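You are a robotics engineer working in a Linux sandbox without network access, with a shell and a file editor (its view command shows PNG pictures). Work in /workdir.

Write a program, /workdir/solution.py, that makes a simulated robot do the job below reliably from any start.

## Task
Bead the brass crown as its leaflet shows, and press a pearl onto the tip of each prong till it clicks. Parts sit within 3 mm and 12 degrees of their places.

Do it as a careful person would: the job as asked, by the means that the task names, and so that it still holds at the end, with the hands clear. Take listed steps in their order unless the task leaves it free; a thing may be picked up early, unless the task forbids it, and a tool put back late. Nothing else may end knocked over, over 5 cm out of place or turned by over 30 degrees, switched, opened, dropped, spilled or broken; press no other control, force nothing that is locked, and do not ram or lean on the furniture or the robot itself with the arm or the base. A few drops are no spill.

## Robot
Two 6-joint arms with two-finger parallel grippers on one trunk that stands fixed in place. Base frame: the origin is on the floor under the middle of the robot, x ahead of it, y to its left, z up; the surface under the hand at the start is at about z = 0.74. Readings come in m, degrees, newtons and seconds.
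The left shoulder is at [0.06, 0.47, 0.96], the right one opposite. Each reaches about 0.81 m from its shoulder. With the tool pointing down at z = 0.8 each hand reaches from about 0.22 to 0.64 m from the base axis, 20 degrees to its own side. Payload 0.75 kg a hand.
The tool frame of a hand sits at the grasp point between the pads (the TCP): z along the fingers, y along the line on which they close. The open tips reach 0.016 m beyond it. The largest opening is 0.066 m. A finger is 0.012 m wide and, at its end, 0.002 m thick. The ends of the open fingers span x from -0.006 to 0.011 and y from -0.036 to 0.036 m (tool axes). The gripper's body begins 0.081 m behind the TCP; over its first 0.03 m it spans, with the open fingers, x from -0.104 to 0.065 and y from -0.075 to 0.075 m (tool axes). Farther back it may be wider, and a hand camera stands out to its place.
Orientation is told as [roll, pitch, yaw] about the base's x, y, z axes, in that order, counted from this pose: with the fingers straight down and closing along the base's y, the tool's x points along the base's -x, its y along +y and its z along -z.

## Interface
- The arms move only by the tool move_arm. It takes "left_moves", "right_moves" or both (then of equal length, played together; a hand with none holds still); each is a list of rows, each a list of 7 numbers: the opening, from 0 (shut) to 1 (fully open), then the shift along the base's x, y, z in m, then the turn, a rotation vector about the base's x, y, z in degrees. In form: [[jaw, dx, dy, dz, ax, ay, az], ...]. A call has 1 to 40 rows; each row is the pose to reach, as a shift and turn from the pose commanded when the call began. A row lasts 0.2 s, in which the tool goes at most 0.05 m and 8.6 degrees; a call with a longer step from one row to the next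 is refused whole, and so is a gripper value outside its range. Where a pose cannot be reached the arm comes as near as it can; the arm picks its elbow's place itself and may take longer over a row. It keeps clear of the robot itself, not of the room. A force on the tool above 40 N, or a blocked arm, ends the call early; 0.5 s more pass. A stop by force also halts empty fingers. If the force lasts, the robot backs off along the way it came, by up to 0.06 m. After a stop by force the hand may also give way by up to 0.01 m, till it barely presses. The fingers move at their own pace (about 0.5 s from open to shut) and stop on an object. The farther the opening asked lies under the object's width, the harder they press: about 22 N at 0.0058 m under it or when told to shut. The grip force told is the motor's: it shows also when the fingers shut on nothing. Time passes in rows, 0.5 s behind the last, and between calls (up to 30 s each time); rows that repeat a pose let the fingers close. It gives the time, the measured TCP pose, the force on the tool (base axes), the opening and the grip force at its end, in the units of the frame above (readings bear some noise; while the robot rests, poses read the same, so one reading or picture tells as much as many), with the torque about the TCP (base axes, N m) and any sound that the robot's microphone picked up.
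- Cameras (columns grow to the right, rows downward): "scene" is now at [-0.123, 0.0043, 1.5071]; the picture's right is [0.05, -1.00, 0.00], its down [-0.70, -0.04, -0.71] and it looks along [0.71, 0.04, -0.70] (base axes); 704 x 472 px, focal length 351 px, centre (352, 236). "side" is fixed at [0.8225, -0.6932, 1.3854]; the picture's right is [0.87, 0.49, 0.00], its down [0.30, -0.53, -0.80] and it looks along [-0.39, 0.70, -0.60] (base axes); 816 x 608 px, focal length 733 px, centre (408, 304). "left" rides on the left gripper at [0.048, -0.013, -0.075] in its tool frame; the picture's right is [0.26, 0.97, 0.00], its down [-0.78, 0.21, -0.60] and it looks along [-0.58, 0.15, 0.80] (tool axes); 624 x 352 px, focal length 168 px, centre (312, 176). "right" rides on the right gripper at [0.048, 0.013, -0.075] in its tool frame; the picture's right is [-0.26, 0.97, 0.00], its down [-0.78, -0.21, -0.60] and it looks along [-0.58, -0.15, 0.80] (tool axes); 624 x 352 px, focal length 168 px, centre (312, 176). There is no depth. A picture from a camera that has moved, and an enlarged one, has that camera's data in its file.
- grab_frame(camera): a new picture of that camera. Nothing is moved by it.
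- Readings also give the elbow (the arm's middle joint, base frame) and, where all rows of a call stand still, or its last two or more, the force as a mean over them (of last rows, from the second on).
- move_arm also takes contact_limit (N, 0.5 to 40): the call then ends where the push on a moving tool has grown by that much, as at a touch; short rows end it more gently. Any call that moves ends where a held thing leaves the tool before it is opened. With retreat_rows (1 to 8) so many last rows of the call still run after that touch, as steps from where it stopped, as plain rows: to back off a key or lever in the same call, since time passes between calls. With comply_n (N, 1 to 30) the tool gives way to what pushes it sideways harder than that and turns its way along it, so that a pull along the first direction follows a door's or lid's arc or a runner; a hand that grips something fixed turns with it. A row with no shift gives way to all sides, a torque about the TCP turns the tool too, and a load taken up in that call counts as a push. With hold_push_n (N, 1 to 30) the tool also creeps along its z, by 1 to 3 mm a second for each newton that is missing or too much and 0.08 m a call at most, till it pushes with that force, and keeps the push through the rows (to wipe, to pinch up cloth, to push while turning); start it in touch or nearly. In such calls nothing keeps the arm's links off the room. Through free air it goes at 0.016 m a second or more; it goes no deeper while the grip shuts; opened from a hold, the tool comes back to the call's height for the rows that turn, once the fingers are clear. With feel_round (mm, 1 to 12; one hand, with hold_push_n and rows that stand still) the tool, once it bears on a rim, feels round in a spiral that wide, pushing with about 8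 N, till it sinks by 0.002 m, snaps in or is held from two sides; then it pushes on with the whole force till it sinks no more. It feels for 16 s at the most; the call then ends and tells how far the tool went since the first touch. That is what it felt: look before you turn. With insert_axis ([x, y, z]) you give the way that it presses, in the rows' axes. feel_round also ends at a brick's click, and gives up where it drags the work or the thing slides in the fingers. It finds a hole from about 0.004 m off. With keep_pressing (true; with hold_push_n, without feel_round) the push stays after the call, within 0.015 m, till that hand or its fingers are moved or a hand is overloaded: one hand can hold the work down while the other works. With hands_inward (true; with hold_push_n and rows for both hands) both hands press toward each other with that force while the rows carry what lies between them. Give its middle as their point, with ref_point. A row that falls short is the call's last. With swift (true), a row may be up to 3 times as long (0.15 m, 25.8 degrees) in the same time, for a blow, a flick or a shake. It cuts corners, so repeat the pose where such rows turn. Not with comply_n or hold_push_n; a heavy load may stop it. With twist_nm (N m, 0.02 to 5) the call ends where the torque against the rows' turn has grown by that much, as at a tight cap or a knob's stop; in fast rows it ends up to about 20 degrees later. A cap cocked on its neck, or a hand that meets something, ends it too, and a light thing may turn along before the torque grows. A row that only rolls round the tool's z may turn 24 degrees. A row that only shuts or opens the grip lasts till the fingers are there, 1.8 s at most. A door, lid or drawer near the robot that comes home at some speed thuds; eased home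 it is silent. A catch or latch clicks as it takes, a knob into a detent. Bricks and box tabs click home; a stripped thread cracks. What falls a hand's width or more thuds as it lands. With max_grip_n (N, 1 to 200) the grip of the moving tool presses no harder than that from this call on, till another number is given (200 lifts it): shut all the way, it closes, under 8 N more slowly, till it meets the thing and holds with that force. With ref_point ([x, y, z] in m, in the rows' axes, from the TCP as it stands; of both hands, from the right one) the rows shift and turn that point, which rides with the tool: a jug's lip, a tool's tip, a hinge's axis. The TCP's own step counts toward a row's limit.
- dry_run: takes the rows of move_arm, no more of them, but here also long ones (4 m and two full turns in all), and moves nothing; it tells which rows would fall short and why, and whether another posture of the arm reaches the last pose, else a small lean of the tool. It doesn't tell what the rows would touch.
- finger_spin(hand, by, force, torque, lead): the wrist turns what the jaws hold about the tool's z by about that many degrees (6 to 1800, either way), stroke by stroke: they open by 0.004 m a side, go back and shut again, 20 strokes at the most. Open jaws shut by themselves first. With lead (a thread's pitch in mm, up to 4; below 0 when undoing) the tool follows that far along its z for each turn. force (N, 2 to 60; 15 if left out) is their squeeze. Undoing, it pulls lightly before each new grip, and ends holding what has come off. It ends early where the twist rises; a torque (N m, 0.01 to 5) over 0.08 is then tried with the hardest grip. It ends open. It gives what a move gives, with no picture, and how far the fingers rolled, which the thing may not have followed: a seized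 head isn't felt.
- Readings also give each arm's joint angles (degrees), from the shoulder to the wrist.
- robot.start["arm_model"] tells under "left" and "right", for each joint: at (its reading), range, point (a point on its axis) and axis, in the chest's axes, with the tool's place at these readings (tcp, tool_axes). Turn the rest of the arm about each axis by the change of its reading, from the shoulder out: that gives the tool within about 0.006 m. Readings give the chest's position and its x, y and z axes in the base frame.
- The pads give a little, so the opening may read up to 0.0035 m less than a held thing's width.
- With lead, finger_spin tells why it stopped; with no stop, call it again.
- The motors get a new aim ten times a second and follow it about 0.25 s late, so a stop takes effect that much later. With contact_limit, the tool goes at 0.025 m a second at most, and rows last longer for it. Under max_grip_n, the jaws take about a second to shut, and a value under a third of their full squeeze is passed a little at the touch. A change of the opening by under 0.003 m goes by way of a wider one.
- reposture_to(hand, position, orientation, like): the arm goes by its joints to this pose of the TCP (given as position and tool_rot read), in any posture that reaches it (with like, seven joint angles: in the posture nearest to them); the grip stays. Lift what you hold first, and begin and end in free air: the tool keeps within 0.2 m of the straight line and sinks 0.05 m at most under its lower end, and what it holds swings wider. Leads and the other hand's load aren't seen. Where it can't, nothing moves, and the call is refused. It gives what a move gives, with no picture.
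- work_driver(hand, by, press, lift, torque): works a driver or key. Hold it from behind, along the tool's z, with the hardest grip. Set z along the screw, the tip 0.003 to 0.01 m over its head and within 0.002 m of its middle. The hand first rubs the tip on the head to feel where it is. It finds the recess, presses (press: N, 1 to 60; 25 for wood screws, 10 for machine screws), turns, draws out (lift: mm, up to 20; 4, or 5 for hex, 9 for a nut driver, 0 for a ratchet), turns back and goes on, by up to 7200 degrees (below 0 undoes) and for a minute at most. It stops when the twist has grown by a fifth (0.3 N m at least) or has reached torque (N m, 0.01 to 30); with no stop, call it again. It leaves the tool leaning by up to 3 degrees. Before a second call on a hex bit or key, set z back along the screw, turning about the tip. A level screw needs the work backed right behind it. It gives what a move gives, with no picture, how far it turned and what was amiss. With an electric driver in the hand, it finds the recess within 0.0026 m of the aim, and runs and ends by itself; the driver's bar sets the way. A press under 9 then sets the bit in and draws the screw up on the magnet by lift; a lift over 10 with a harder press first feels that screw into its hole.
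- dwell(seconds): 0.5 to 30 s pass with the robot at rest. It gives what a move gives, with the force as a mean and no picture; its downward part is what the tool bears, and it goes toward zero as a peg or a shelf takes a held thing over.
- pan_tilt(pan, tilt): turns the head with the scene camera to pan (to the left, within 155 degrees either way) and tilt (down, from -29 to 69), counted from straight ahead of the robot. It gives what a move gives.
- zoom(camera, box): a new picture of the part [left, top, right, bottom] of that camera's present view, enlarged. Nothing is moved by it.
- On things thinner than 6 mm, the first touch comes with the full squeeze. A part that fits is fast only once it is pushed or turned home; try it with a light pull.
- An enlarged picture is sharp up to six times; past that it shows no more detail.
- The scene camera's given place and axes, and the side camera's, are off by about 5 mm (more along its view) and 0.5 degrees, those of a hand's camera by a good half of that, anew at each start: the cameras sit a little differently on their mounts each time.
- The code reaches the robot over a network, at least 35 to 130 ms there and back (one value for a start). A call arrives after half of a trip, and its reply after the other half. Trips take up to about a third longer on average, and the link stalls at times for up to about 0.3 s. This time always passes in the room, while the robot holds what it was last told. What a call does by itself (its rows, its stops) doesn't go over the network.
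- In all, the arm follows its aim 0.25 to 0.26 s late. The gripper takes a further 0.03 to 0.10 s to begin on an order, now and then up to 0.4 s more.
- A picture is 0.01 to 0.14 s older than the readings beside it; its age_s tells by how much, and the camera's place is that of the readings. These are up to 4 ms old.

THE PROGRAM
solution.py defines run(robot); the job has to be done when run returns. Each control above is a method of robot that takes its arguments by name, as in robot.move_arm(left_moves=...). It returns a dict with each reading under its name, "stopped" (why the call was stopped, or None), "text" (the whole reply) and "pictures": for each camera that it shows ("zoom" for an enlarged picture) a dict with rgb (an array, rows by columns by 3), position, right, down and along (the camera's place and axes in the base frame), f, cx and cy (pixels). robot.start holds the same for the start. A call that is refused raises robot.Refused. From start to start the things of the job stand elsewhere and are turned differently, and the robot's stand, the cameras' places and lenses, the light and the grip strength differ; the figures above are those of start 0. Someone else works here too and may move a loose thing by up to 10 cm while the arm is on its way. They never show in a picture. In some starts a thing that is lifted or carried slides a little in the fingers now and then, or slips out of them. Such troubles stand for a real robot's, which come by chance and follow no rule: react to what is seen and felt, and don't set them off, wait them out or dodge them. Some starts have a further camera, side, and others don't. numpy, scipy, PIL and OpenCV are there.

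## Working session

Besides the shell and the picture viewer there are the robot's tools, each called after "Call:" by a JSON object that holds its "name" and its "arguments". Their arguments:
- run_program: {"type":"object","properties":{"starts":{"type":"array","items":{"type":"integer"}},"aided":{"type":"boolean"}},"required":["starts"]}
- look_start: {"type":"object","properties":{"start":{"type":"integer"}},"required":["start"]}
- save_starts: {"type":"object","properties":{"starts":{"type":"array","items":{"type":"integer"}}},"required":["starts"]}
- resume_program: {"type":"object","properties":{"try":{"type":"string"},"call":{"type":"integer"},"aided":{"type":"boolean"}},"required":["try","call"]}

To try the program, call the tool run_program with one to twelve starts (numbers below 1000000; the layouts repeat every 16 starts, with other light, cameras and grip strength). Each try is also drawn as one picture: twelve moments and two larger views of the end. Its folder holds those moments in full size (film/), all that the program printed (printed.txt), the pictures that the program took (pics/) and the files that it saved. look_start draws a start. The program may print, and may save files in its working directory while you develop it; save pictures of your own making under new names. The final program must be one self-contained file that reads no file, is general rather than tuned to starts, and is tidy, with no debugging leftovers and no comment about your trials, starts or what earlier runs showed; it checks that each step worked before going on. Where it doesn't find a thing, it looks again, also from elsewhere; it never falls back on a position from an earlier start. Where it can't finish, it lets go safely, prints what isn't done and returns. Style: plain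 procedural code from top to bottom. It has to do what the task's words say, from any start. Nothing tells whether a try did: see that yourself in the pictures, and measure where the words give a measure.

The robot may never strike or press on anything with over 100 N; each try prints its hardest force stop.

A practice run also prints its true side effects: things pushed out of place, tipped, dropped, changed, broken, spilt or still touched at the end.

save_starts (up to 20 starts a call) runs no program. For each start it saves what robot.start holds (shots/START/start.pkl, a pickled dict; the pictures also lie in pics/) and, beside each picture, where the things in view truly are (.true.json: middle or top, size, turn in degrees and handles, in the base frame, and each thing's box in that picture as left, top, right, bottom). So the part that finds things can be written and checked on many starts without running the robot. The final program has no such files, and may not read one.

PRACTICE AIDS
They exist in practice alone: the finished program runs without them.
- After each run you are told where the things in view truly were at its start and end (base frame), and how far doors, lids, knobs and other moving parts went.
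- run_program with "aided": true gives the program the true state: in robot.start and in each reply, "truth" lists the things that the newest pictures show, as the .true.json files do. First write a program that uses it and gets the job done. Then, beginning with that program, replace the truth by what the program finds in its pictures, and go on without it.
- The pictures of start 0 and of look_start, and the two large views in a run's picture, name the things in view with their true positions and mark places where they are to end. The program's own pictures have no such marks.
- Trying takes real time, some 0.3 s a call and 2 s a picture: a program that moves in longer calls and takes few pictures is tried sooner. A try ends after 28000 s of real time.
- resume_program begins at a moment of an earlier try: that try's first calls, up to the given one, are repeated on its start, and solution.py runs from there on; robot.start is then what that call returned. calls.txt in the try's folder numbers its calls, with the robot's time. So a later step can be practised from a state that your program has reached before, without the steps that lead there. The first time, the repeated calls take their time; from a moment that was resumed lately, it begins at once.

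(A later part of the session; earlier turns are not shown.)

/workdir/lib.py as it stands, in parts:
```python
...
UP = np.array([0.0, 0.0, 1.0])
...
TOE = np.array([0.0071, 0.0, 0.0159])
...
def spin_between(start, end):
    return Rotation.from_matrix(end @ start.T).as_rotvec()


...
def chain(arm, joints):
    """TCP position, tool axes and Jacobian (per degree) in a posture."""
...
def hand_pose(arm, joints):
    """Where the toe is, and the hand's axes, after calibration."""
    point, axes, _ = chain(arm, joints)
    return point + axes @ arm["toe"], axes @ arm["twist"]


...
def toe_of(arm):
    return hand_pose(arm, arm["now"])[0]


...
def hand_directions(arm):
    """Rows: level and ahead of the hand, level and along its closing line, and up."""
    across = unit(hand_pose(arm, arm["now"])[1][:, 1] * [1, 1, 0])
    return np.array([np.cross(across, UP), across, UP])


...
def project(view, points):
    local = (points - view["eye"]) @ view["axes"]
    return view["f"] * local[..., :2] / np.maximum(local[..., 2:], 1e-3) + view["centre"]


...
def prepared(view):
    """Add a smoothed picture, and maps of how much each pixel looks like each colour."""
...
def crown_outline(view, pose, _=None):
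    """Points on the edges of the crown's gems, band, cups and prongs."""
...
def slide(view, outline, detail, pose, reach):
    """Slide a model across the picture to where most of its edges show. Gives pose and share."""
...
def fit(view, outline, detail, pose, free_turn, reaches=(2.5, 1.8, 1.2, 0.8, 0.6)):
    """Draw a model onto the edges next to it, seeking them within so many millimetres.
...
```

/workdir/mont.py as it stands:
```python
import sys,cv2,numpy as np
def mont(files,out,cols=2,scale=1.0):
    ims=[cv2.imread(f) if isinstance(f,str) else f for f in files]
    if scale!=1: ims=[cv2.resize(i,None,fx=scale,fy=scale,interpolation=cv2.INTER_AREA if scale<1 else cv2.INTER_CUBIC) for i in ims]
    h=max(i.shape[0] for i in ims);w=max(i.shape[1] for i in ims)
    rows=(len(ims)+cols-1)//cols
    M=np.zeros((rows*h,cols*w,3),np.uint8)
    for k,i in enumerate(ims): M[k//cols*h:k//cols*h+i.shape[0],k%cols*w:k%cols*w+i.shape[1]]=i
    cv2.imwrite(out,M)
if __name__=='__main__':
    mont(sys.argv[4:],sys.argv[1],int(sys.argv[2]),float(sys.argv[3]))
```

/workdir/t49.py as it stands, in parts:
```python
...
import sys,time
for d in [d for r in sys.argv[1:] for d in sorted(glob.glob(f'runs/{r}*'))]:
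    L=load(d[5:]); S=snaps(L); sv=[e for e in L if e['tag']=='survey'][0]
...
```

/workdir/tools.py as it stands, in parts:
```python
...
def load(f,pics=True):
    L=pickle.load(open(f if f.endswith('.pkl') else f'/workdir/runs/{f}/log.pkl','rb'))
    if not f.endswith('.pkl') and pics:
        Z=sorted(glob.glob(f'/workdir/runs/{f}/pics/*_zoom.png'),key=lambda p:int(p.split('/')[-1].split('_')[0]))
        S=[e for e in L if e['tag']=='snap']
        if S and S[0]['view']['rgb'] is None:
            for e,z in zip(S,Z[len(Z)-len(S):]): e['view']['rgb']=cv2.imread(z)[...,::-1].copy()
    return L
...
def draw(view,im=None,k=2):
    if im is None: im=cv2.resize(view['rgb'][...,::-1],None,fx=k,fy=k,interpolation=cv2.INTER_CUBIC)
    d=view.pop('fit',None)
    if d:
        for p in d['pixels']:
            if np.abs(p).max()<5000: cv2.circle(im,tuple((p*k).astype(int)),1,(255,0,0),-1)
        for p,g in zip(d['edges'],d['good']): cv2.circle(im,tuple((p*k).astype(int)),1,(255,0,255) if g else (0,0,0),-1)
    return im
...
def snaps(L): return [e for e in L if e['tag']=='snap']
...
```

```bash
cd /workdir && cat runs/066_start258/say.txt | cut -c1-200; python3 - <<'E'
from tools import *
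L=load('066_start258'); S=snaps(L)
print([(e['share'],e['seen']) for e in L if e['tag']=='crownfit'],[e['name'] for e in S])
ims=[]
for e in [S[-4],S[-3]]:
    v=prepared(e['view']); ims+=[v['rgb'][...,::-1],cv2.cvtColor((255*v['maps']['brass']).astype(np.uint8),cv2.COLOR_GRAY2BGR)]
mont(ims,'pics/m.png',2,1.3)
E
awk '$1>=380 && $1<=580' runs/066_start213/say.txt | cut -c1-130
```

```text
   2 fingers left 106 123 [2.0 0.1 1.3]
   5 fingers right 68 121 [6.5 1.2 -3.7]
  13 survey pe84 pe84 pe78 pe78 pe76 pe75 pu71 pe70 gr66 or64 bl63 bl62 gr61 gr61 re60 re60 re59 ye53
[(0.7473684210526316, 570), (0.8122807017543859, 570), (0.45, 450), (0.45, 297), (0.45, 484)] ['left', 'right', 'scene', 'scene', 'scene', 'scene', 'scene', 'right', 'right', 'right']
 381 over [-1.4 -1.7 4.8] held [1.3 0.2 2.1]
 383 over [2.4 -0.6 3.8] held [1.4 0.0 2.1]
 384 aligned [1.8 -0.1 2.9]
 386 lowered [3.8 -0.5 -0.4] held [1.4 0.1 2.1]
 390 lowered -0.0062
 391 lowered -0.0026
 392 lowered -0.0001
 395 SETBACK 1 -1.7191 
 400 survey pe81 pu72 or62 pe55 pe55 pe55 pe53 pe47
 400 PLAN right pearl [450.1 -425.7 740.0] 4 tilt 38 room 0.0270 0.0103 
 402 see pearl [-0.4 -0.1 -31.9]
 404 see pearl [0.4 -0.1 -1.7]
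 405 before grip [-0.5 0.1 -0.1]
 406 gap 0.0139
 409 over [-0.7 -1.4 11.6] held [-0.6 0.1 0.2]
 411 over [0.6 -0.5 2.2] held [-0.6 -0.0 0.2]
 415 aligned [-0.1 -0.1 2.6]
 417 lowered [-0.4 -0.0 -4.2] held [-0.7 -0.0 0.2]
 418 pressed None 0 snap [-4.5, -4.1, 4.7]
 421 PLAN right pearl [348.2 -255.7 740.0] 5 tilt 38 room 0.0270 0.0103 
 423 see pearl [-5.3 2.1 -33.7]
 425 see pearl [-0.4 -0.5 -23.0]
 427 see pearl [0.1 -1.1 -1.7]
 428 before grip [-0.0 -0.4 0.2]
 429 gap 0.0138
 432 over [-3.1 -1.3 9.1] held [-0.8 0.1 0.5]
 434 over [-0.4 0.2 3.9] held [-0.8 -0.0 0.5]
 434 aligned [-0.4 0.2 3.9]
 436 lowered [-0.2 -0.0 -5.4] held [-0.8 -0.1 0.5]
 437 pressed None 0  [0.9, 0.6, 5.3]
 438 pressed None 0 snap [-1.6, -0.9, 8.1]
 441 PLAN right pearl [439.0 -185.6 740.0] 6 tilt 38 room 0.0270 0.0053 
 443 see pearl [-4.1 0.4 -35.1]
 445 see pearl [0.1 -1.0 -23.4]
 447 see pearl [-0.0 -0.6 -1.9]
 450 before grip [-0.7 0.2 0.2]
 451 gap 0.0135
 454 over [-0.2 0.3 11.3] held [1.3 -0.1 1.0]
 457 over [-0.4 -0.1 3.4] held [1.2 0.0 1.0]
 457 aligned [-0.4 -0.1 3.4]
 459 lowered [-1.3 -1.7 -4.6] held [1.1 -0.0 0.9]
 460 pressed None 0  [-4.4, -3.6, 5.8]
 461 pressed None 0  [-3.9, -3.1, 10.2]
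 462 pressed 1 8  [-7.8, -5.5, 8.7]
 463 pressed 0 6  [-9.8, -6.1, 9.4]
 464 pressed 1 14  [-6.4, -4.6, 8.4]
 467 NO CLICK True [-0.3 -2.3 1.3] [1.2 0.2 1.0]
 470 lowered -0.0075
 471 lowered -0.0029
 472 lowered -0.0001
 475 SETBACK 2 -0.4157 
 480 survey pe81 pu71 or60 pe54 pe48 pe47
 480 PLAN right pearl [452.6 -164.7 740.0] 6 tilt 38 room 0.0171 0.0063 
 482 see pearl [-0.9 0.2 -32.1]
 484 see pearl [0.5 -2.3 0.1]
 486 before grip [-0.3 -0.5 -0.2]
 487 gap 0.0137
 490 over [-2.3 1.5 9.3] held [0.0 0.1 0.9]
 495 over [0.4 -0.2 4.3] held [0.0 -0.0 0.9]
 496 aligned [0.5 0.0 2.4]
 498 lowered [-0.8 -0.1 -6.1] held [-0.0 -0.0 0.8]
 499 pressed None 0 snap [-8.7, -4.3, 6.2]
 502 PLAN left pearl [415.3 -58.7 740.0] 0 tilt 38 room 0.0270 0.0088 
 505 see pearl [-2.4 0.7 -31.6]
 507 see pearl [-0.2 0.5 0.1]
 507 before grip [-0.2 0.5 0.1]
 508 gap 0.0136
 511 over [0.7 -1.4 13.3] held [-0.6 -0.1 -0.0]
 513 over [-0.2 0.0 3.3] held [-0.6 -0.2 -0.0]
 513 aligned [-0.2 0.0 3.3]
 515 lowered [1.4 -0.2 0.2] held [-0.6 -0.3 -0.0]
 517 over [1.1 0.1 4.3] held [-0.7 -0.2 -0.1]
 521 over [-1.4 -0.4 4.1] held [-0.7 -0.2 -0.1]
 521 aligned [-1.4 -0.4 4.1]
 523 lowered [-0.1 -0.3 0.4] held [-0.7 -0.1 -0.1]
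 525 over [0.3 0.3 3.7] held [-0.7 -0.2 -0.1]
 534 over [0.6 -0.9 3.3] held [-0.7 -0.2 -0.1]
 536 aligned [1.3 -0.5 3.8]
 538 lowered [2.9 -1.4 -0.4] held [-0.7 -0.2 -0.1]
 540 over [4.2 -1.3 6.0] held [-0.6 -0.2 -0.0]
 549 over [-2.1 0.2 1.9] held [-0.8 -0.3 -0.1]
 549 aligned [-2.1 0.2 1.9]
 551 lowered [-0.5 0.4 0.5] held [-0.8 -0.4 -0.1]
 553 over [0.3 0.7 5.7] held [-0.8 -0.3 -0.1]
 561 over [2.3 -0.2 3.9] held [-0.8 -0.3 -0.2]
 561 aligned [2.3 -0.2 3.9]
 563 lowered [7.9 0.4 -6.2] held [-0.8 -0.3 -0.1]
 567 lowered -0.0072
 568 lowered -0.0010
 571 SETBACK 3 2.2349 
 576 survey pe81 pu71 or59 pe56 pe55
 576 PLAN left pearl [452.3 29.9 740.0] 0 tilt 38 room 0.0270 0.0092 
 578 see pearl [-0.4 0.7 -31.3]
 580 see pearl [-1.1 0.0 -2.2]
```

View /workdir/pics/m.png

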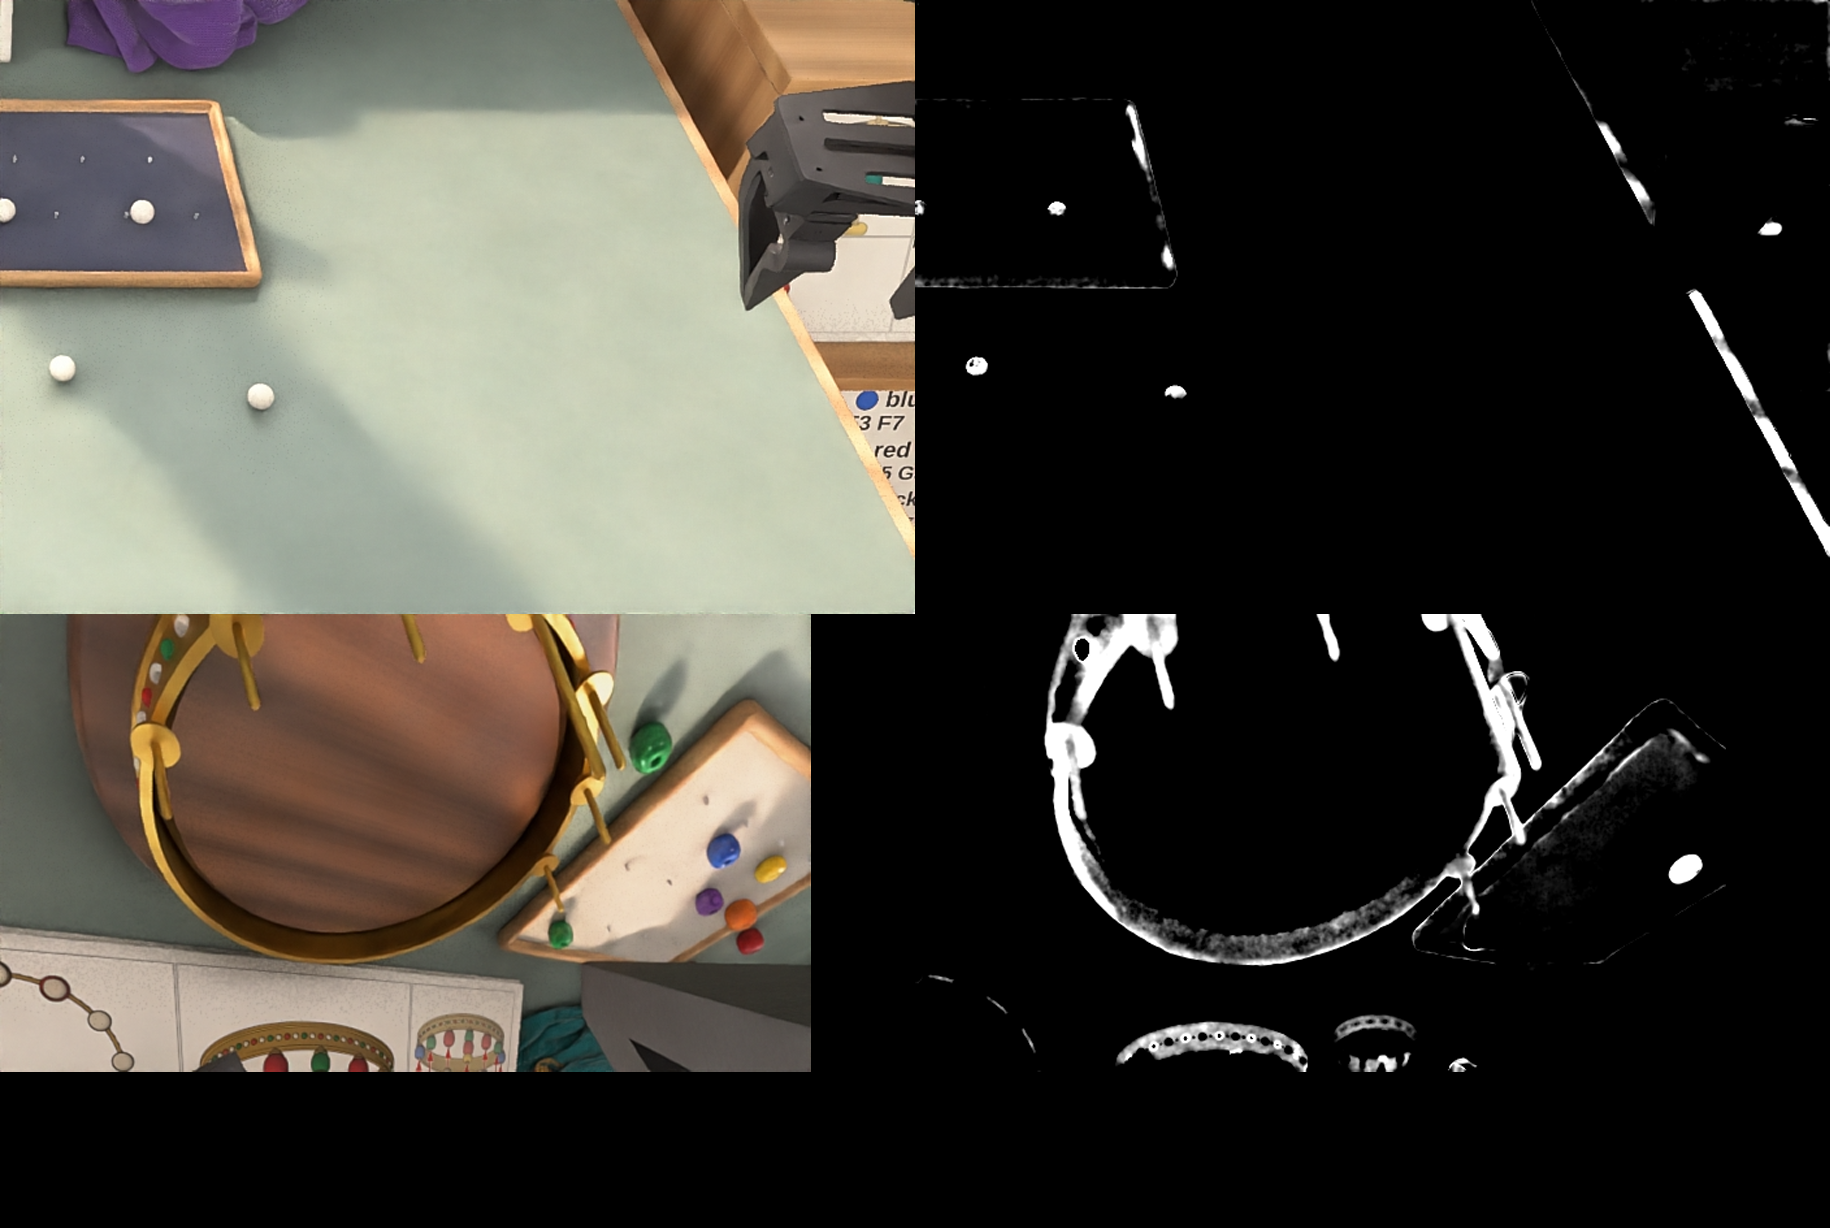

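```bash
cd /workdir && python3 - <<'E'
from tools import *
L=load('066_start258'); S=snaps(L); crown=[e for e in L if e['tag']=='survey'][0]['crown']
print(crown[1],[e['kw']['box'] for e in L if e['tag']=='call' and e['name']=='zoom'][-3:])
ims=[]
for e in S[-3:]:
    v=prepared(e['view']); im=cv2.resize(v['rgb'][...,::-1],None,fx=1.4,fy=1.4)
    pts,_,_=crown_outline(v,crown)
    for p in project(v,pts@crown[0].T+crown[1]): cv2.circle(im,tuple((1.4*p).astype(int)),1,(255,0,0),-1)
    ims.append(im); print(e['arm']['optics'],e['arm']['eye'],e['arm']['now'])
e=S[1];v=prepared(e['view']);arm=e['arm']
point, tool, _ = chain(arm, arm["now"])
pose, _ = slide(v, finger_outline, arm["gap"], (tool @ arm["twist"], point + tool @ arm["toe"]), 0.012)
pose, good, seen = fit(v, finger_outline, arm["gap"], pose, 0.2, (4, 2.5, 1.5, 1, 0.6, 0.4))
ims.append(cv2.resize(draw(v),None,fx=.7,fy=.7))
mont(ims,'pics/m.png',2)
E
```

```text
[0.5833 0.0533 0.782 ] [[173.26639344278792, 0.0, 451.16194630097505, 156.761593920003], [162.74960834839771, 0.0, 455.06695023811403, 164.89696209163483], [184.37554334238854, 6.756058481996689, 452.3507741854515, 157.92157331654502]]
{'f': 167.8, 'centre': array([312., 176.])} [ 0.049   0.0121 -0.0745] [44.8179 42.7563 66.1724  0.8219 33.0663  0.2191]
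{'f': 167.8, 'centre': array([312., 176.])} [ 0.049   0.0121 -0.0745] [44.7728 39.4368 76.0753  1.1976 18.4832 -1.2983]
{'f': 167.8, 'centre': array([312., 176.])} [ 0.049   0.0121 -0.0745] [44.861  46.1132 57.8648 -0.0086 44.06    0.2074]
```

View /workdir/pics/m.png

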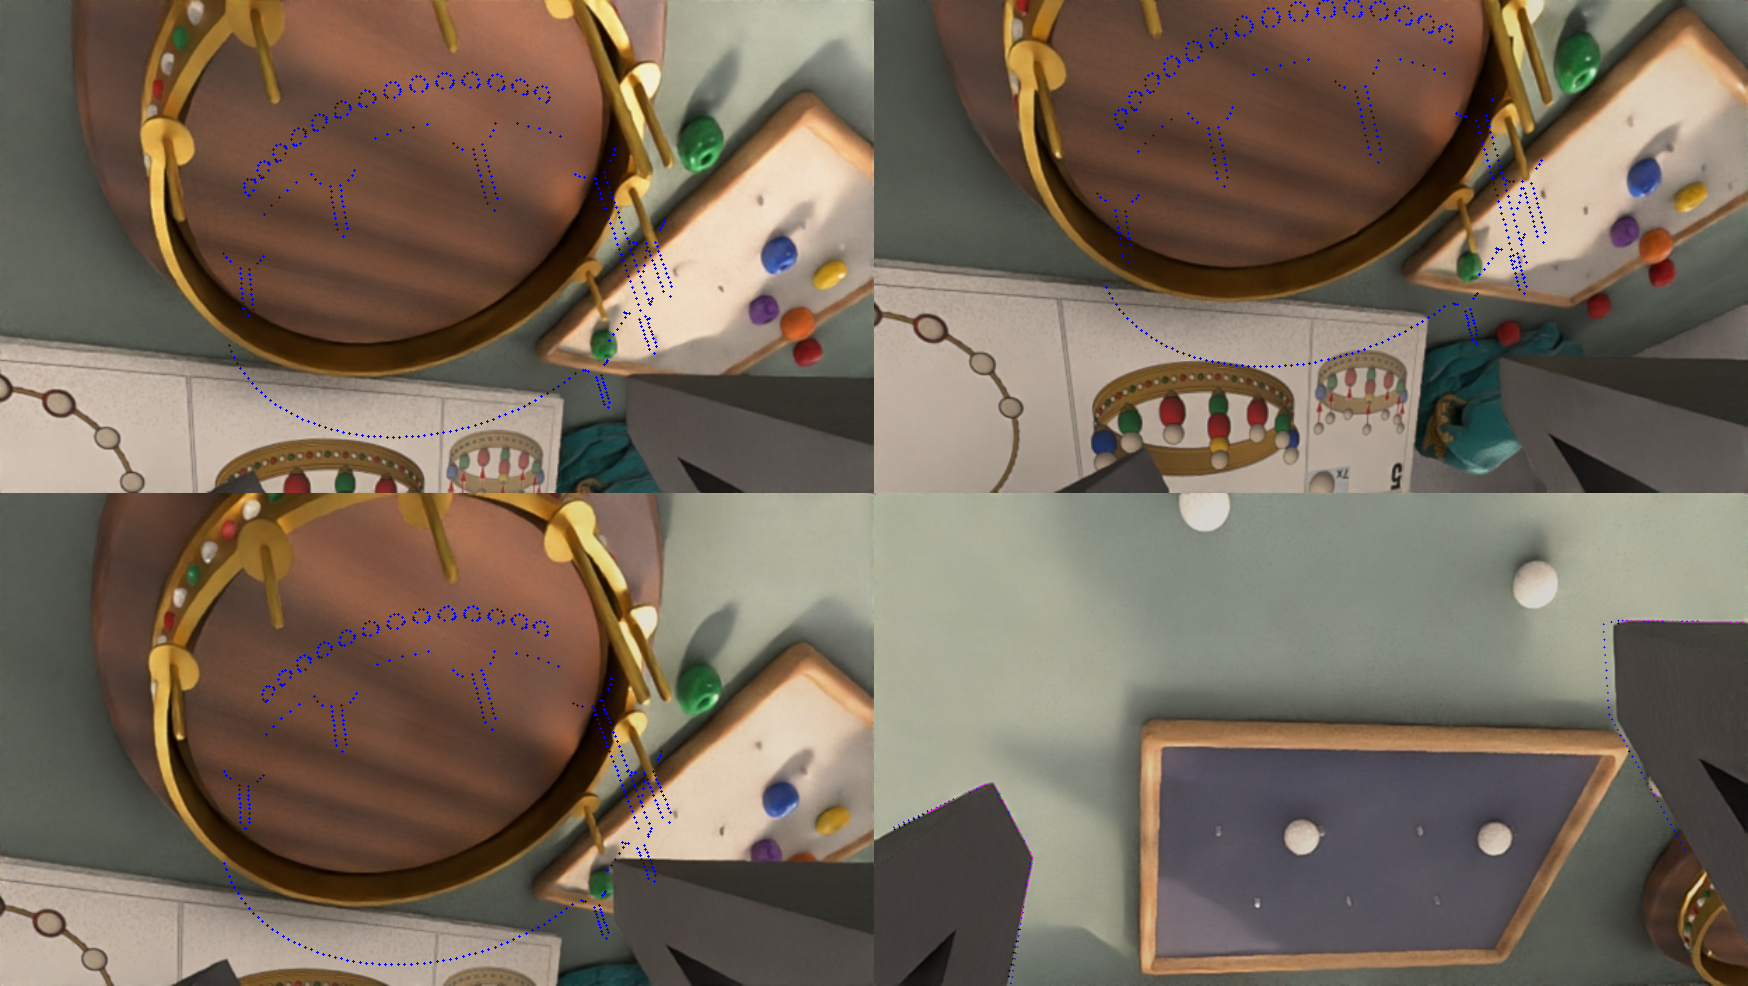

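```bash
cd /workdir && grep -h fingers runs/0[56]*/say.txt | awk '{printf "%d/%d%s,%s,%s ",$4,$5,$6,$7,$8}' | tr ' ' '\n' | sort -u -t/ -k1,1n | head -12 | tr '\n' ' '; echo; python3 - <<'E'
from tools import *
L=load('066_start258'); S=snaps(L)
e=S[1];v=prepared(e['view']);arm=e['arm']
point, tool, _ = chain(arm, arm["now"])
pose0, _ = slide(v, finger_outline, arm["gap"], (tool @ arm["twist"], point + tool @ arm["toe"]), 0.012)
print('gap',arm['gap'],'slide',1000*(tool.T@(pose0[1]-point)-TOE))
R=(4, 2.5, 1.5, 1, 0.6, 0.4)
for rr in [R[:k] for k in range(1,7)]+[(4,4,3,2.5,1.5,1.5,1,0.6,0.4),(2.5,1.5,1,.6,.4),(1.5,1,.6,.4)]:
    pose, good, seen = fit(v, finger_outline, arm["gap"], pose0, 0.2, rr)
    print(rr,good,seen,(1000*(tool.T@(pose[1]-point)-TOE)).round(1),np.degrees(tool.T@spin_between(tool,pose[0])).round(1))
out=[]
for d in sorted(glob.glob('runs/05[0-7]*')+glob.glob('runs/066*')):
    L=load(d[5:],False)
    if not any(e['tag']=='plan' and 'prong' in e['plan'] for e in L): continue
    f=[];first=False
    for e in L:
        if e['tag']=='plan': first=True
        if e['tag']=='locate' and first: f.append(np.linalg.norm((e['foot']-e['guess']))*1000); first=False
    A={e['name']:e['arm'] for e in snaps(L) if e['arm']}
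    out.append('%s:%d,%d max%d'%(d[14:],*[1000*np.linalg.norm(a['toe']-TOE) for a in A.values()],max(f)))
print(' | '.join(out))
L=load('066_start213',False)
P=None
for e in L:
    if e['tag']=='plan': P=e['plan']; first=True
    if P and e['tag']=='snap' and e['arm'] and 320<e['n']<600 and P['part']['kind']=='pearl':
        t=min([t for t in e['truth'] if t['name']=='pearl'],key=lambda t:np.linalg.norm(np.array(t['centre'])-toe_of(e['arm'])))
        print('\n' if first else '',e['n'],'t%d'%t['tilt'],end=','); first=False
E
```

```text
64/123[4.6,-0.2,-6.4] 68/121[6.5,1.2,-3.7] 80/121[1.4,0.4,-0.1] 91/120[0.6,-0.3,-2.8] 93/117[4.2,-0.9,-6.1] 94/123[4.9,1.9,-2.0] 96/123[1.2,1.3,1.9] 97/125[4.7,0.6,-0.1] 98/123[3.7,0.3,-1.0] 99/124[3.2,-1.2,-0.2] 100/126[4.0,1.0,3.4] 101/119[5.5,1.4,-4.1] 
gap 0.0661 slide [ 3.8038 -1.3726  2.4783]
(4,) 63 127 [ 4.8 -1.6  1.9] [ 0.3 -0.1 -1.2]
(4, 2.5) 64 126 [ 4.9 -1.4  1.5] [ 0.3 -0.  -1.2]
(4, 2.5, 1.5) 64 126 [ 4.9 -1.3  1.3] [ 0.4  0.  -1.1]
(4, 2.5, 1.5, 1) 63 126 [ 5.4 -0.6 -0.1] [ 0.3  0.  -0.9]
(4, 2.5, 1.5, 1, 0.6) 63 125 [ 6.5  1.  -3.5] [ 0.1  0.  -0.4]
(4, 2.5, 1.5, 1, 0.6, 0.4) 68 121 [ 6.5  1.2 -3.7] [ 0.1  0.  -0.4]
(4, 4, 3, 2.5, 1.5, 1.5, 1, 0.6, 0.4) 63 124 [ 7.   1.8 -5. ] [ 0.   0.  -0.2]
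(2.5, 1.5, 1, 0.6, 0.4) 65 125 [ 6.1  0.5 -2.3] [ 0.2  0.  -0.5]
(1.5, 1, 0.6, 0.4) 47 126 [ 4.5 -0.9  0.5] [ 0.   0.1 -0. ]Traceback (most recent call last):
  File "<stdin>", line 13, in <module>
  File "/workdir/tools.py", line 9, in load
    L=pickle.load(open(f if f.endswith('.pkl') else f'/workdir/runs/{f}/log.pkl','rb'))
                  ~~~~^^^^^^^^^^^^^^^^^^^^^^^^^^^^^^^^^^^^^^^^^^^^^^^^^^^^^^^^^^^^^^^^
FileNotFoundError: [Errno 2] No such file or directory: '/workdir/runs/054_start48/log.pkl'
```

```bash
cd /workdir && awk '$1>=310 && $1<=382' runs/066_start213/say.txt | cut -c1-130; cat t27.py
```

```text
 311 lowered [-0.4 -0.2 -6.2] held [-0.5 0.1 1.3]
 319 survey pe80 pu72 or62 pe54 pe54 pe53 pe52 pe50 pe45
 319 PLAN right pearl [523.8 -437.9 740.0] 3 tilt 38 room 0.0207 0.0283 
 321 see pearl [0.2 2.2 -29.3]
 323 see pearl [1.5 0.1 -1.4]
 324 before grip [-0.6 0.5 0.1]
 325 gap 0.0141
 328 over [-1.3 -0.8 12.1] held [-0.3 0.2 0.3]
 331 over [0.1 -0.9 3.9] held [-0.2 -0.0 0.3]
 332 aligned [0.0 -0.5 3.9]
 334 lowered [-0.5 -0.3 -4.0] held [-0.2 0.1 0.3]
 335 pressed None 0 snap [-1.6, -1.9, 5.6]
 338 PLAN right pearl [564.4 -429.8 740.0] 4 tilt 38 room 0.0140 0.0103 
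 340 see pearl [-0.7 -0.4 -34.2]
 342 see pearl [1.0 -1.7 -1.6]
 344 before grip [-0.2 -0.0 -0.1]
 345 gap 0.0144
 348 over [-0.9 -1.0 9.4] held [1.3 0.3 2.1]
 351 over [0.0 -0.6 2.3] held [1.3 0.3 2.0]
 352 aligned [0.5 0.3 2.7]
 354 lowered [1.7 0.1 0.4] held [1.3 0.1 2.0]
 356 over [1.5 0.6 3.9] held [1.3 0.2 2.1]
 360 over [-1.6 0.2 1.9] held [1.3 0.2 2.0]
 361 aligned [-1.3 -0.4 2.2]
 363 lowered [-0.9 -1.0 0.5] held [1.3 0.3 2.1]
 365 over [-0.8 -1.0 5.6] held [1.3 0.2 2.1]
 369 over [1.7 -0.6 2.6] held [1.3 0.1 2.0]
 370 aligned [1.4 0.5 2.1]
 372 lowered [3.1 0.4 0.3] held [1.4 0.0 2.0]
 374 over [3.6 1.0 6.3] held [1.5 0.1 2.1]
 376 over [-2.0 0.5 2.8] held [1.3 0.2 2.0]
 377 aligned [-2.1 -0.5 3.1]
 379 lowered [-1.6 -1.2 0.2] held [1.4 0.3 2.1]
 381 over [-1.4 -1.7 4.8] held [1.3 0.2 2.1]
from tools import *
import sys
for r in sys.argv[1:]:
    L=load(r,False);out=[];n=0;T=None
    H=[(e['n'],e['r']['heard']) for e in L if e['tag']=='call' and e['r'].get('heard')]
    for i,e in enumerate(L):
        if e['tag']=='plan': P=e['plan'];first=True;tl=[]
        if e['tag']=='crownfit' and e['pose'] is not None: cr=e['pose']
        if e['tag']=='call' and e['r'].get('truth'):
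            T=e['r']['truth'];n=e['n']
            for h in SIDES:
                if h+'_moves' in e['kw']: p=np.array(e['r'][h+'_position'])
        if e['tag']=='say' and e['text'].split()[1] in('gap','aligned','lowered','see') and P['part']['kind']=='pearl':
            t=min([t for t in T if t['name']=='pearl'],key=lambda t:np.linalg.norm(np.array(t['centre'])-p),default=None)
            if t: tl.append(e['text'].split()[1][0]+str(t['tilt']))
        if e['tag']=='say' and e['text'].split()[1] in('pressed','clicked') and first:
            first=False;out.append('%d:p%d t%d/%s %s'%(n,P['prong'],P['take']['tilt'],''.join(tl[-4:]),'OK' if 'snap' in e['text'] or 'clicked' in e['text'] else 'NO'))
    print(r[-2:],' | '.join(out));print('    heard',[h for h in H if h[1]!='snap'],[h[0] for h in H],'end tilts',[(t['centre'][2],t['tilt']) for t in T if t['name']=='pearl'])
```

```bash
cd /workdir && python3 - <<'E'
from tools import *
import os
out=[]
for d in sorted(glob.glob('runs/04[0-9]*')+glob.glob('runs/05[0-7]*')+glob.glob('runs/066*')):
    if not os.path.exists(d+'/log.pkl'): continue
    L=load(d[5:],False)
    if sum(e['tag']=='plan' and 'prong' in e['plan'] for e in L)<10: continue
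    f=[];first=False
    for e in L:
        if e['tag']=='plan': first=True
        if e['tag']=='locate' and first: f.append(np.linalg.norm((e['foot']-e['guess']))*1000); first=False
    A={e['name']:e['arm'] for e in snaps(L) if e['arm']}
    out.append('%s:%d,%d max%d'%(d[14:],*[1000*np.linalg.norm(a['toe']-TOE) for a in A.values()],max(f)))
print(' | '.join(out))
L=load('066_start213')
P=None;ims=[]
for e in L:
    if e['tag']=='plan': P=e['plan']; first=True
    if P and e['tag']=='snap' and e['arm'] and 320<e['n']<600 and P['part']['kind']=='pearl':
        t=min([t for t in e['truth'] if t['name']=='pearl'],key=lambda t:np.linalg.norm(np.array(t['centre'])-toe_of(e['arm'])))
        print('\n' if first else '',e['n'],'t%d'%t['tilt'],end=','); first=False
        if e['n'] in (340,342,348,354,505,507,513,323,331): ims.append(e['view']['rgb'][...,::-1])
mont(ims,'pics/m.png',3)
E
python3 t16.py 066_start213 340 349 | cut -c1-220
```

```text
82:19,15 max23 | 86:5,6 max28 | 87:10,6 max28 | 88:13,14 max13 | 91:9,3 max30 | 93:7,2 max9 | 94:7,9 max8 | 95:3,9 max9 | 213:5,5 max4 | 235:18,11 max32 | 236:11,9 max20 | 240:3,4 max40 | 248:8,13 max21 | 266:12,17 max10 | 271:9,6 max16

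 321 t0, 323 t0, 328 t1, 331 t1, 334 t2,
 340 t0, 342 t0, 348 t35, 351 t35, 354 t35, 356 t35, 360 t35, 363 t36, 365 t36, 369 t35, 372 t35, 374 t34, 376 t35, 379 t36, 381 t36, 383 t35, 386 t34,
 402 t0, 404 t0, 409 t1, 411 t2, 417 t2,
 423 t0, 425 t0, 427 t0, 432 t2, 434 t1, 436 t1,
 443 t0, 445 t0, 447 t0, 454 t24, 457 t24, 459 t24, 467 t22,
 482 t0, 484 t0, 490 t1, 495 t1, 498 t1,
 505 t76, 507 t76, 511 t79, 513 t79, 515 t79, 517 t79, 521 t78, 523 t79, 525 t79, 534 t78, 538 t78, 540 t79, 549 t76, 551 t76, 553 t76, 561 t76, 563 t76,
 578 t76, 580 t76, 585 t78, 590 t77, 592 t78, 594 t78, 598 t77,340 zoom right t0.0  
   locate share 0.67 like 1.00 [ 0.5637 -0.4269  0.7419] [ 0.  -0.3 -0.3]
   >> see pearl [-0.7 -0.4 -34.2]
341 move right t724.8 rows9 p[ 559.5 -420.5  760.7] F[-8.6, -1.4, 5.9] g31.1  
342 zoom right t0.0  
   locate share 0.54 like 1.00 [ 0.5641 -0.427   0.7418] [ 0.4 -0.  -0.1]
   >> see pearl [1.0 -1.7 -1.6]
343 move right t726.2 rows3 p[ 560.4 -421.6  759. ] F[-6.5, -0.4, 9.0] g31.2  
344 move right t727.4 rows3 p[ 561.  -422.6  759.4] F[3.0, -0.3, -3.1] g31.1  
   >> before grip [-0.2 -0.0 -0.1]
345 move right t728.8 rows4 p[ 560.9 -420.3  759.4] F[3.6, 1.8, -0.2] g14.4  
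   >> gap 0.0144
346 move right t730.6 rows6 p[ 561.4 -420.5  775. ] F[9.6, 1.1, -10.2] g14.4  
   travel 0.8300000000000001
347 move right t737.2 rows29 p[494.9 -83.7 837.6] F[2.5, 1.0, 5.5] g13.5  
348 zoom right t0.0  
   crown [ 0.5675 -0.0498  0.7818] 0.88 229
   >> over [-0.9 -1.0 9.4] held [1.3 0.3 2.1]
349 move right t738.6 rows3 p[494.2 -82.3 829.8] F[-3.8, -1.9, 4.7] g13.5  
```

View /workdir/pics/m.png

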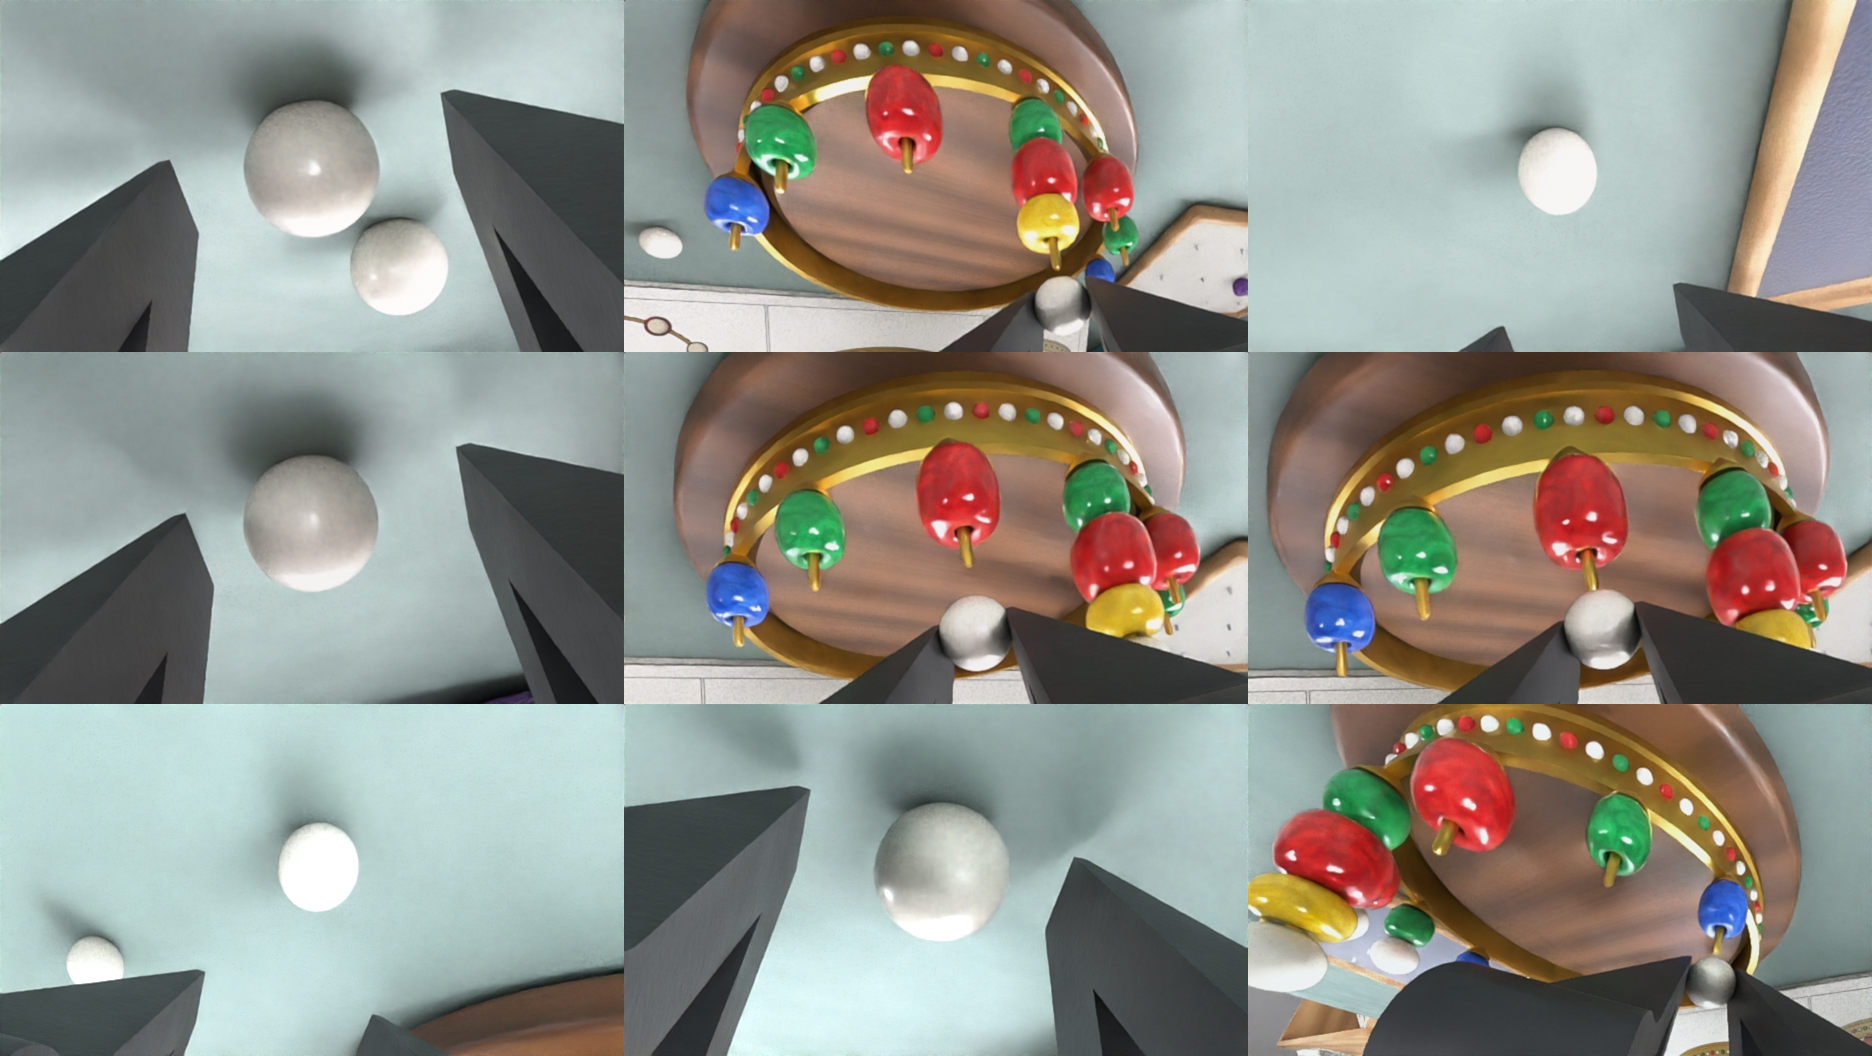

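```bash
cd /workdir && cat > t50.py <<'E'
from tools import *
import os,sys
for d in [d for r in sys.argv[1:] for d in sorted(glob.glob(f'runs/{r}*'))]:
    if not os.path.exists(d+'/log.pkl'): continue
    L=load(d[5:],False)
    if sum(e['tag']=='plan' and 'prong' in e['plan'] for e in L)<5: continue
    out=[];n=0;P=None;S=None;G=[]
    for e in L:
        if e['tag']=='plan': P=e['plan'];first=True;H=e.get('hand')
        if e['tag']=='say' and e['text'].split()[1]=='gap': g0=float(e['text'].split()[2])
        if e['tag']=='snap': S=e
        if e['tag']=='track' and P and first:
            first=False;n+=1;k=P['part']['kind'];a=S['arm']
            t=min([t for t in S['truth'] or [] if t['name'].startswith(k)],key=lambda t:np.linalg.norm(np.array(t['centre'])-toe_of(a)),default={}).get('tilt',-1)
            s=hand_directions(a)@hand_pose(a,a['now'])[1]@e['shift']*1000
            if k=='pearl': G.append('%.1f'%(1000*g0))
            if (6<t<70) or s[2]<-1.7 or g0-a['gap']>0.0003: out.append('%d %s g%.1f>%.1f s%.1f,%.1f t%d'%(S['n'],k[:2],1000*g0,1000*a['gap'],s[0],s[2],t))
    print(d[5:].replace('start',''),n,' | '.join(out))
E
python3 t50.py 03 04 05 066; python3 - <<'E'
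from tools import *
L=load('066_start213',False); e=[e for e in snaps(L) if e['n']==354][0]; print([t for t in e['truth'] if t['tilt']>20])
E
```

```text
057_82 16 
057_86 16 
057_87 16 
057_88 16 242 re g17.7>17.4 s-0.3,-0.8 t-1
057_91 16 
057_93 16 
057_94 16 109 re g18.2>17.6 s0.8,2.6 t-1
057_95 16 
066_213 26 348 pe g14.4>13.5 s-0.4,-1.8 t35 | 454 pe g13.5>13.5 s-0.2,-0.7 t24
066_235 16 56 gr g14.8>14.4 s0.1,0.4 t1
066_236 17 293 pe g13.9>13.4 s0.0,-0.0 t25
066_240 16 585 pe g13.7>13.7 s0.9,3.1 t9
066_248 16 363 pe g14.3>13.9 s0.4,1.3 t6
066_266 16 
066_271 16 
[{'name': 'pearl', 'centre': [0.502, -0.084, 0.816], 'size': [0.016, 0.016, 0.014], 'yaw': 79.0, 'tilt': 35, 'foot_top_z': [0.804, 0.828]}]
```

```bash
cd /workdir && ls runs/*/log.pkl | sed 's/runs.//;s/_start.*//' | uniq -c | tr -s ' \n' ' '; cat > t51.py <<'E'
from tools import *
import os,sys,re
R=[]
for d in [d for r in sys.argv[1:] for d in sorted(glob.glob(f'runs/{r}*'))]:
    if not os.path.exists(d+'/log.pkl'): continue
    L=load(d[5:],False);P=None
    for e in L:
        if e['tag']=='plan': P=e['plan'];first=True
        if e['tag']=='snap': S=e
        if e['tag']=='locate': foot=e['foot']; T0=min([t for t in S['truth'] or [] if t['name']=='pearl'],key=lambda t:np.linalg.norm(np.array(t['centre'])-foot),default={})
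        if e['tag']=='play': pl=e
        if e['tag']=='say' and e['text'].split()[1]=='gap' and P:
            g0=float(e['text'].split()[2]); a=dict(S['arm'],now=pl['now']); D=hand_directions(a)
            b=D@(hand_pose(a,pl['before'][0])[0]-foot-P['take']['offset'])*1000; c=D@(toe_of(a)-foot-P['take']['offset'])*1000
        if e['tag']=='track' and P and first and P['part']['kind']=='pearl' and T0.get('tilt',99)<5:
            first=False;a=S['arm'];toe,ax=hand_pose(a,a['now'])
            t=min([t for t in S['truth'] if t['name']=='pearl'],key=lambda t:np.linalg.norm(np.array(t['centre'])-toe))
            m=-1000*ax.T@(e['foot']+0.0063*UP-toe)
            R.append((t['tilt'],'%s:%d T%d t%d pad %.1f,%.1f g%.1f>%.1f before %.1f,%.1f,%.1f after %.1f,%.1f,%.1f'%(d[5:].replace('start',''),S['n'],P['take']['tilt'],t['tilt'],m[0],m[2],1000*g0,1000*a['gap'],*b,*c),m[0],m[2]))
R.sort(reverse=True)
for r in R[:16]: print(r[1])
print(len(R),' '.join('%d:%.1f,%.1f'%(r[0],r[2],r[3]) for r in R[16:]))
E
python3 t51.py 0; python3 t16.py 066_start213 447 453 | cut -c1-120;  python3 t16.py 066_start236 285 292 | cut -c1-120
```

```text
 1 003 1 004 4 005 4 006 3 007 1 008 8 009 7 010 1 011 1 012 2 013 4 015 12 016 3 017 1 018 1 019 1 020 1 021 1 022 1 023 1 024 1 025 1 026 1 027 1 028 1 029 1 030 1 031 1 032 1 033 4 034 1 035 1 036 6 037 1 038 1 039 1 040 1 041 1 042 8 043 1 044 1 045 1 046 6 047 1 048 1 049 2 050 2 051 2 052 2 053 6 055 6 056 8 057 6 058 6 059 1 061 4 065 8 066 447 zoom right t0.0  
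   locate share 0.49 like 1.00 [ 0.4372 -0.1836  0.7408] [0.2 0.3 0.1]
   >> see pearl [-0.0 -0.6 -1.9]
448 move right t870.1 rows3 p[ 432.2 -181.5  757.9] F[-3.5, -3.6, 9.0] g30.7  
449 move right t871.2 rows3 p[ 432.5 -181.2  758.2] F[0.0, 0.1, -2.1] g30.8  
450 move right t872.4 rows3 p[ 432.1 -180.9  757.8] F[0.3, -0.2, 0.0] g30.7  
   >> before grip [-0.7 0.2 0.2]
451 move right t873.8 rows4 p[ 432.2 -180.6  758.1] F[-0.5, 0.4, 2.0] g13.5  
   >> gap 0.0135
452 move right t875.6 rows6 p[ 431.4 -181.   771.9] F[5.4, 3.5, -10.8] g13.5  
   travel 0.8200000000000001
453 move right t879.6 rows17 p[ 550.1 -122.6  833.5] F[1.7, 1.3, 4.0] g13.5  
285 zoom right t0.0  
   locate share 0.65 like 1.00 [ 0.683  -0.2829  0.7412] [0.2 0.6 0.7]
   >> see pearl [0.7 0.7 -31.7]
286 move right t529.0 rows8 p[ 683.4 -288.8  764.2] F[-12.4, -3.8, 6.5] g31.3  
287 zoom right t0.0  
   locate share 0.64 like 1.00 [ 0.6835 -0.2832  0.7408] [ 0.4 -0.3 -0.4]
   >> see pearl [0.1 -1.6 -1.2]
288 move right t530.6 rows3 p[ 683.8 -291.1  763.8] F[1.4, 1.4, -2.5] g31.3  
289 move right t531.9 rows3 p[ 683.3 -290.1  763.7] F[0.1, 0.5, -2.0] g31.3  
   >> before grip [0.7 -0.1 -0.6]
290 move right t533.3 rows4 p[ 683.8 -290.1  764.2] F[7.5, 1.7, 0.3] g13.9  
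   >> gap 0.0139
291 move right t535.2 rows6 p[ 683.7 -290.5  779.4] F[16.3, 4.5, -8.2] g13.9  
   travel 0.8300000000000001
292 move right t540.8 rows24 p[492.9 -82.9 842.4] F[1.2, 1.9, 4.8] g13.4  Traceback (most recent call last):
  File "/workdir/t51.py", line 14, in <module>
    b=D@(hand_pose(a,pl['before'][0])[0]-foot-P['take']['offset'])*1000; c=D@(toe_of(a)-foot-P['take']['offset'])*1000
                                              ~~~~~~~~~^^^^^^^^^^
KeyError: 'offset'
```

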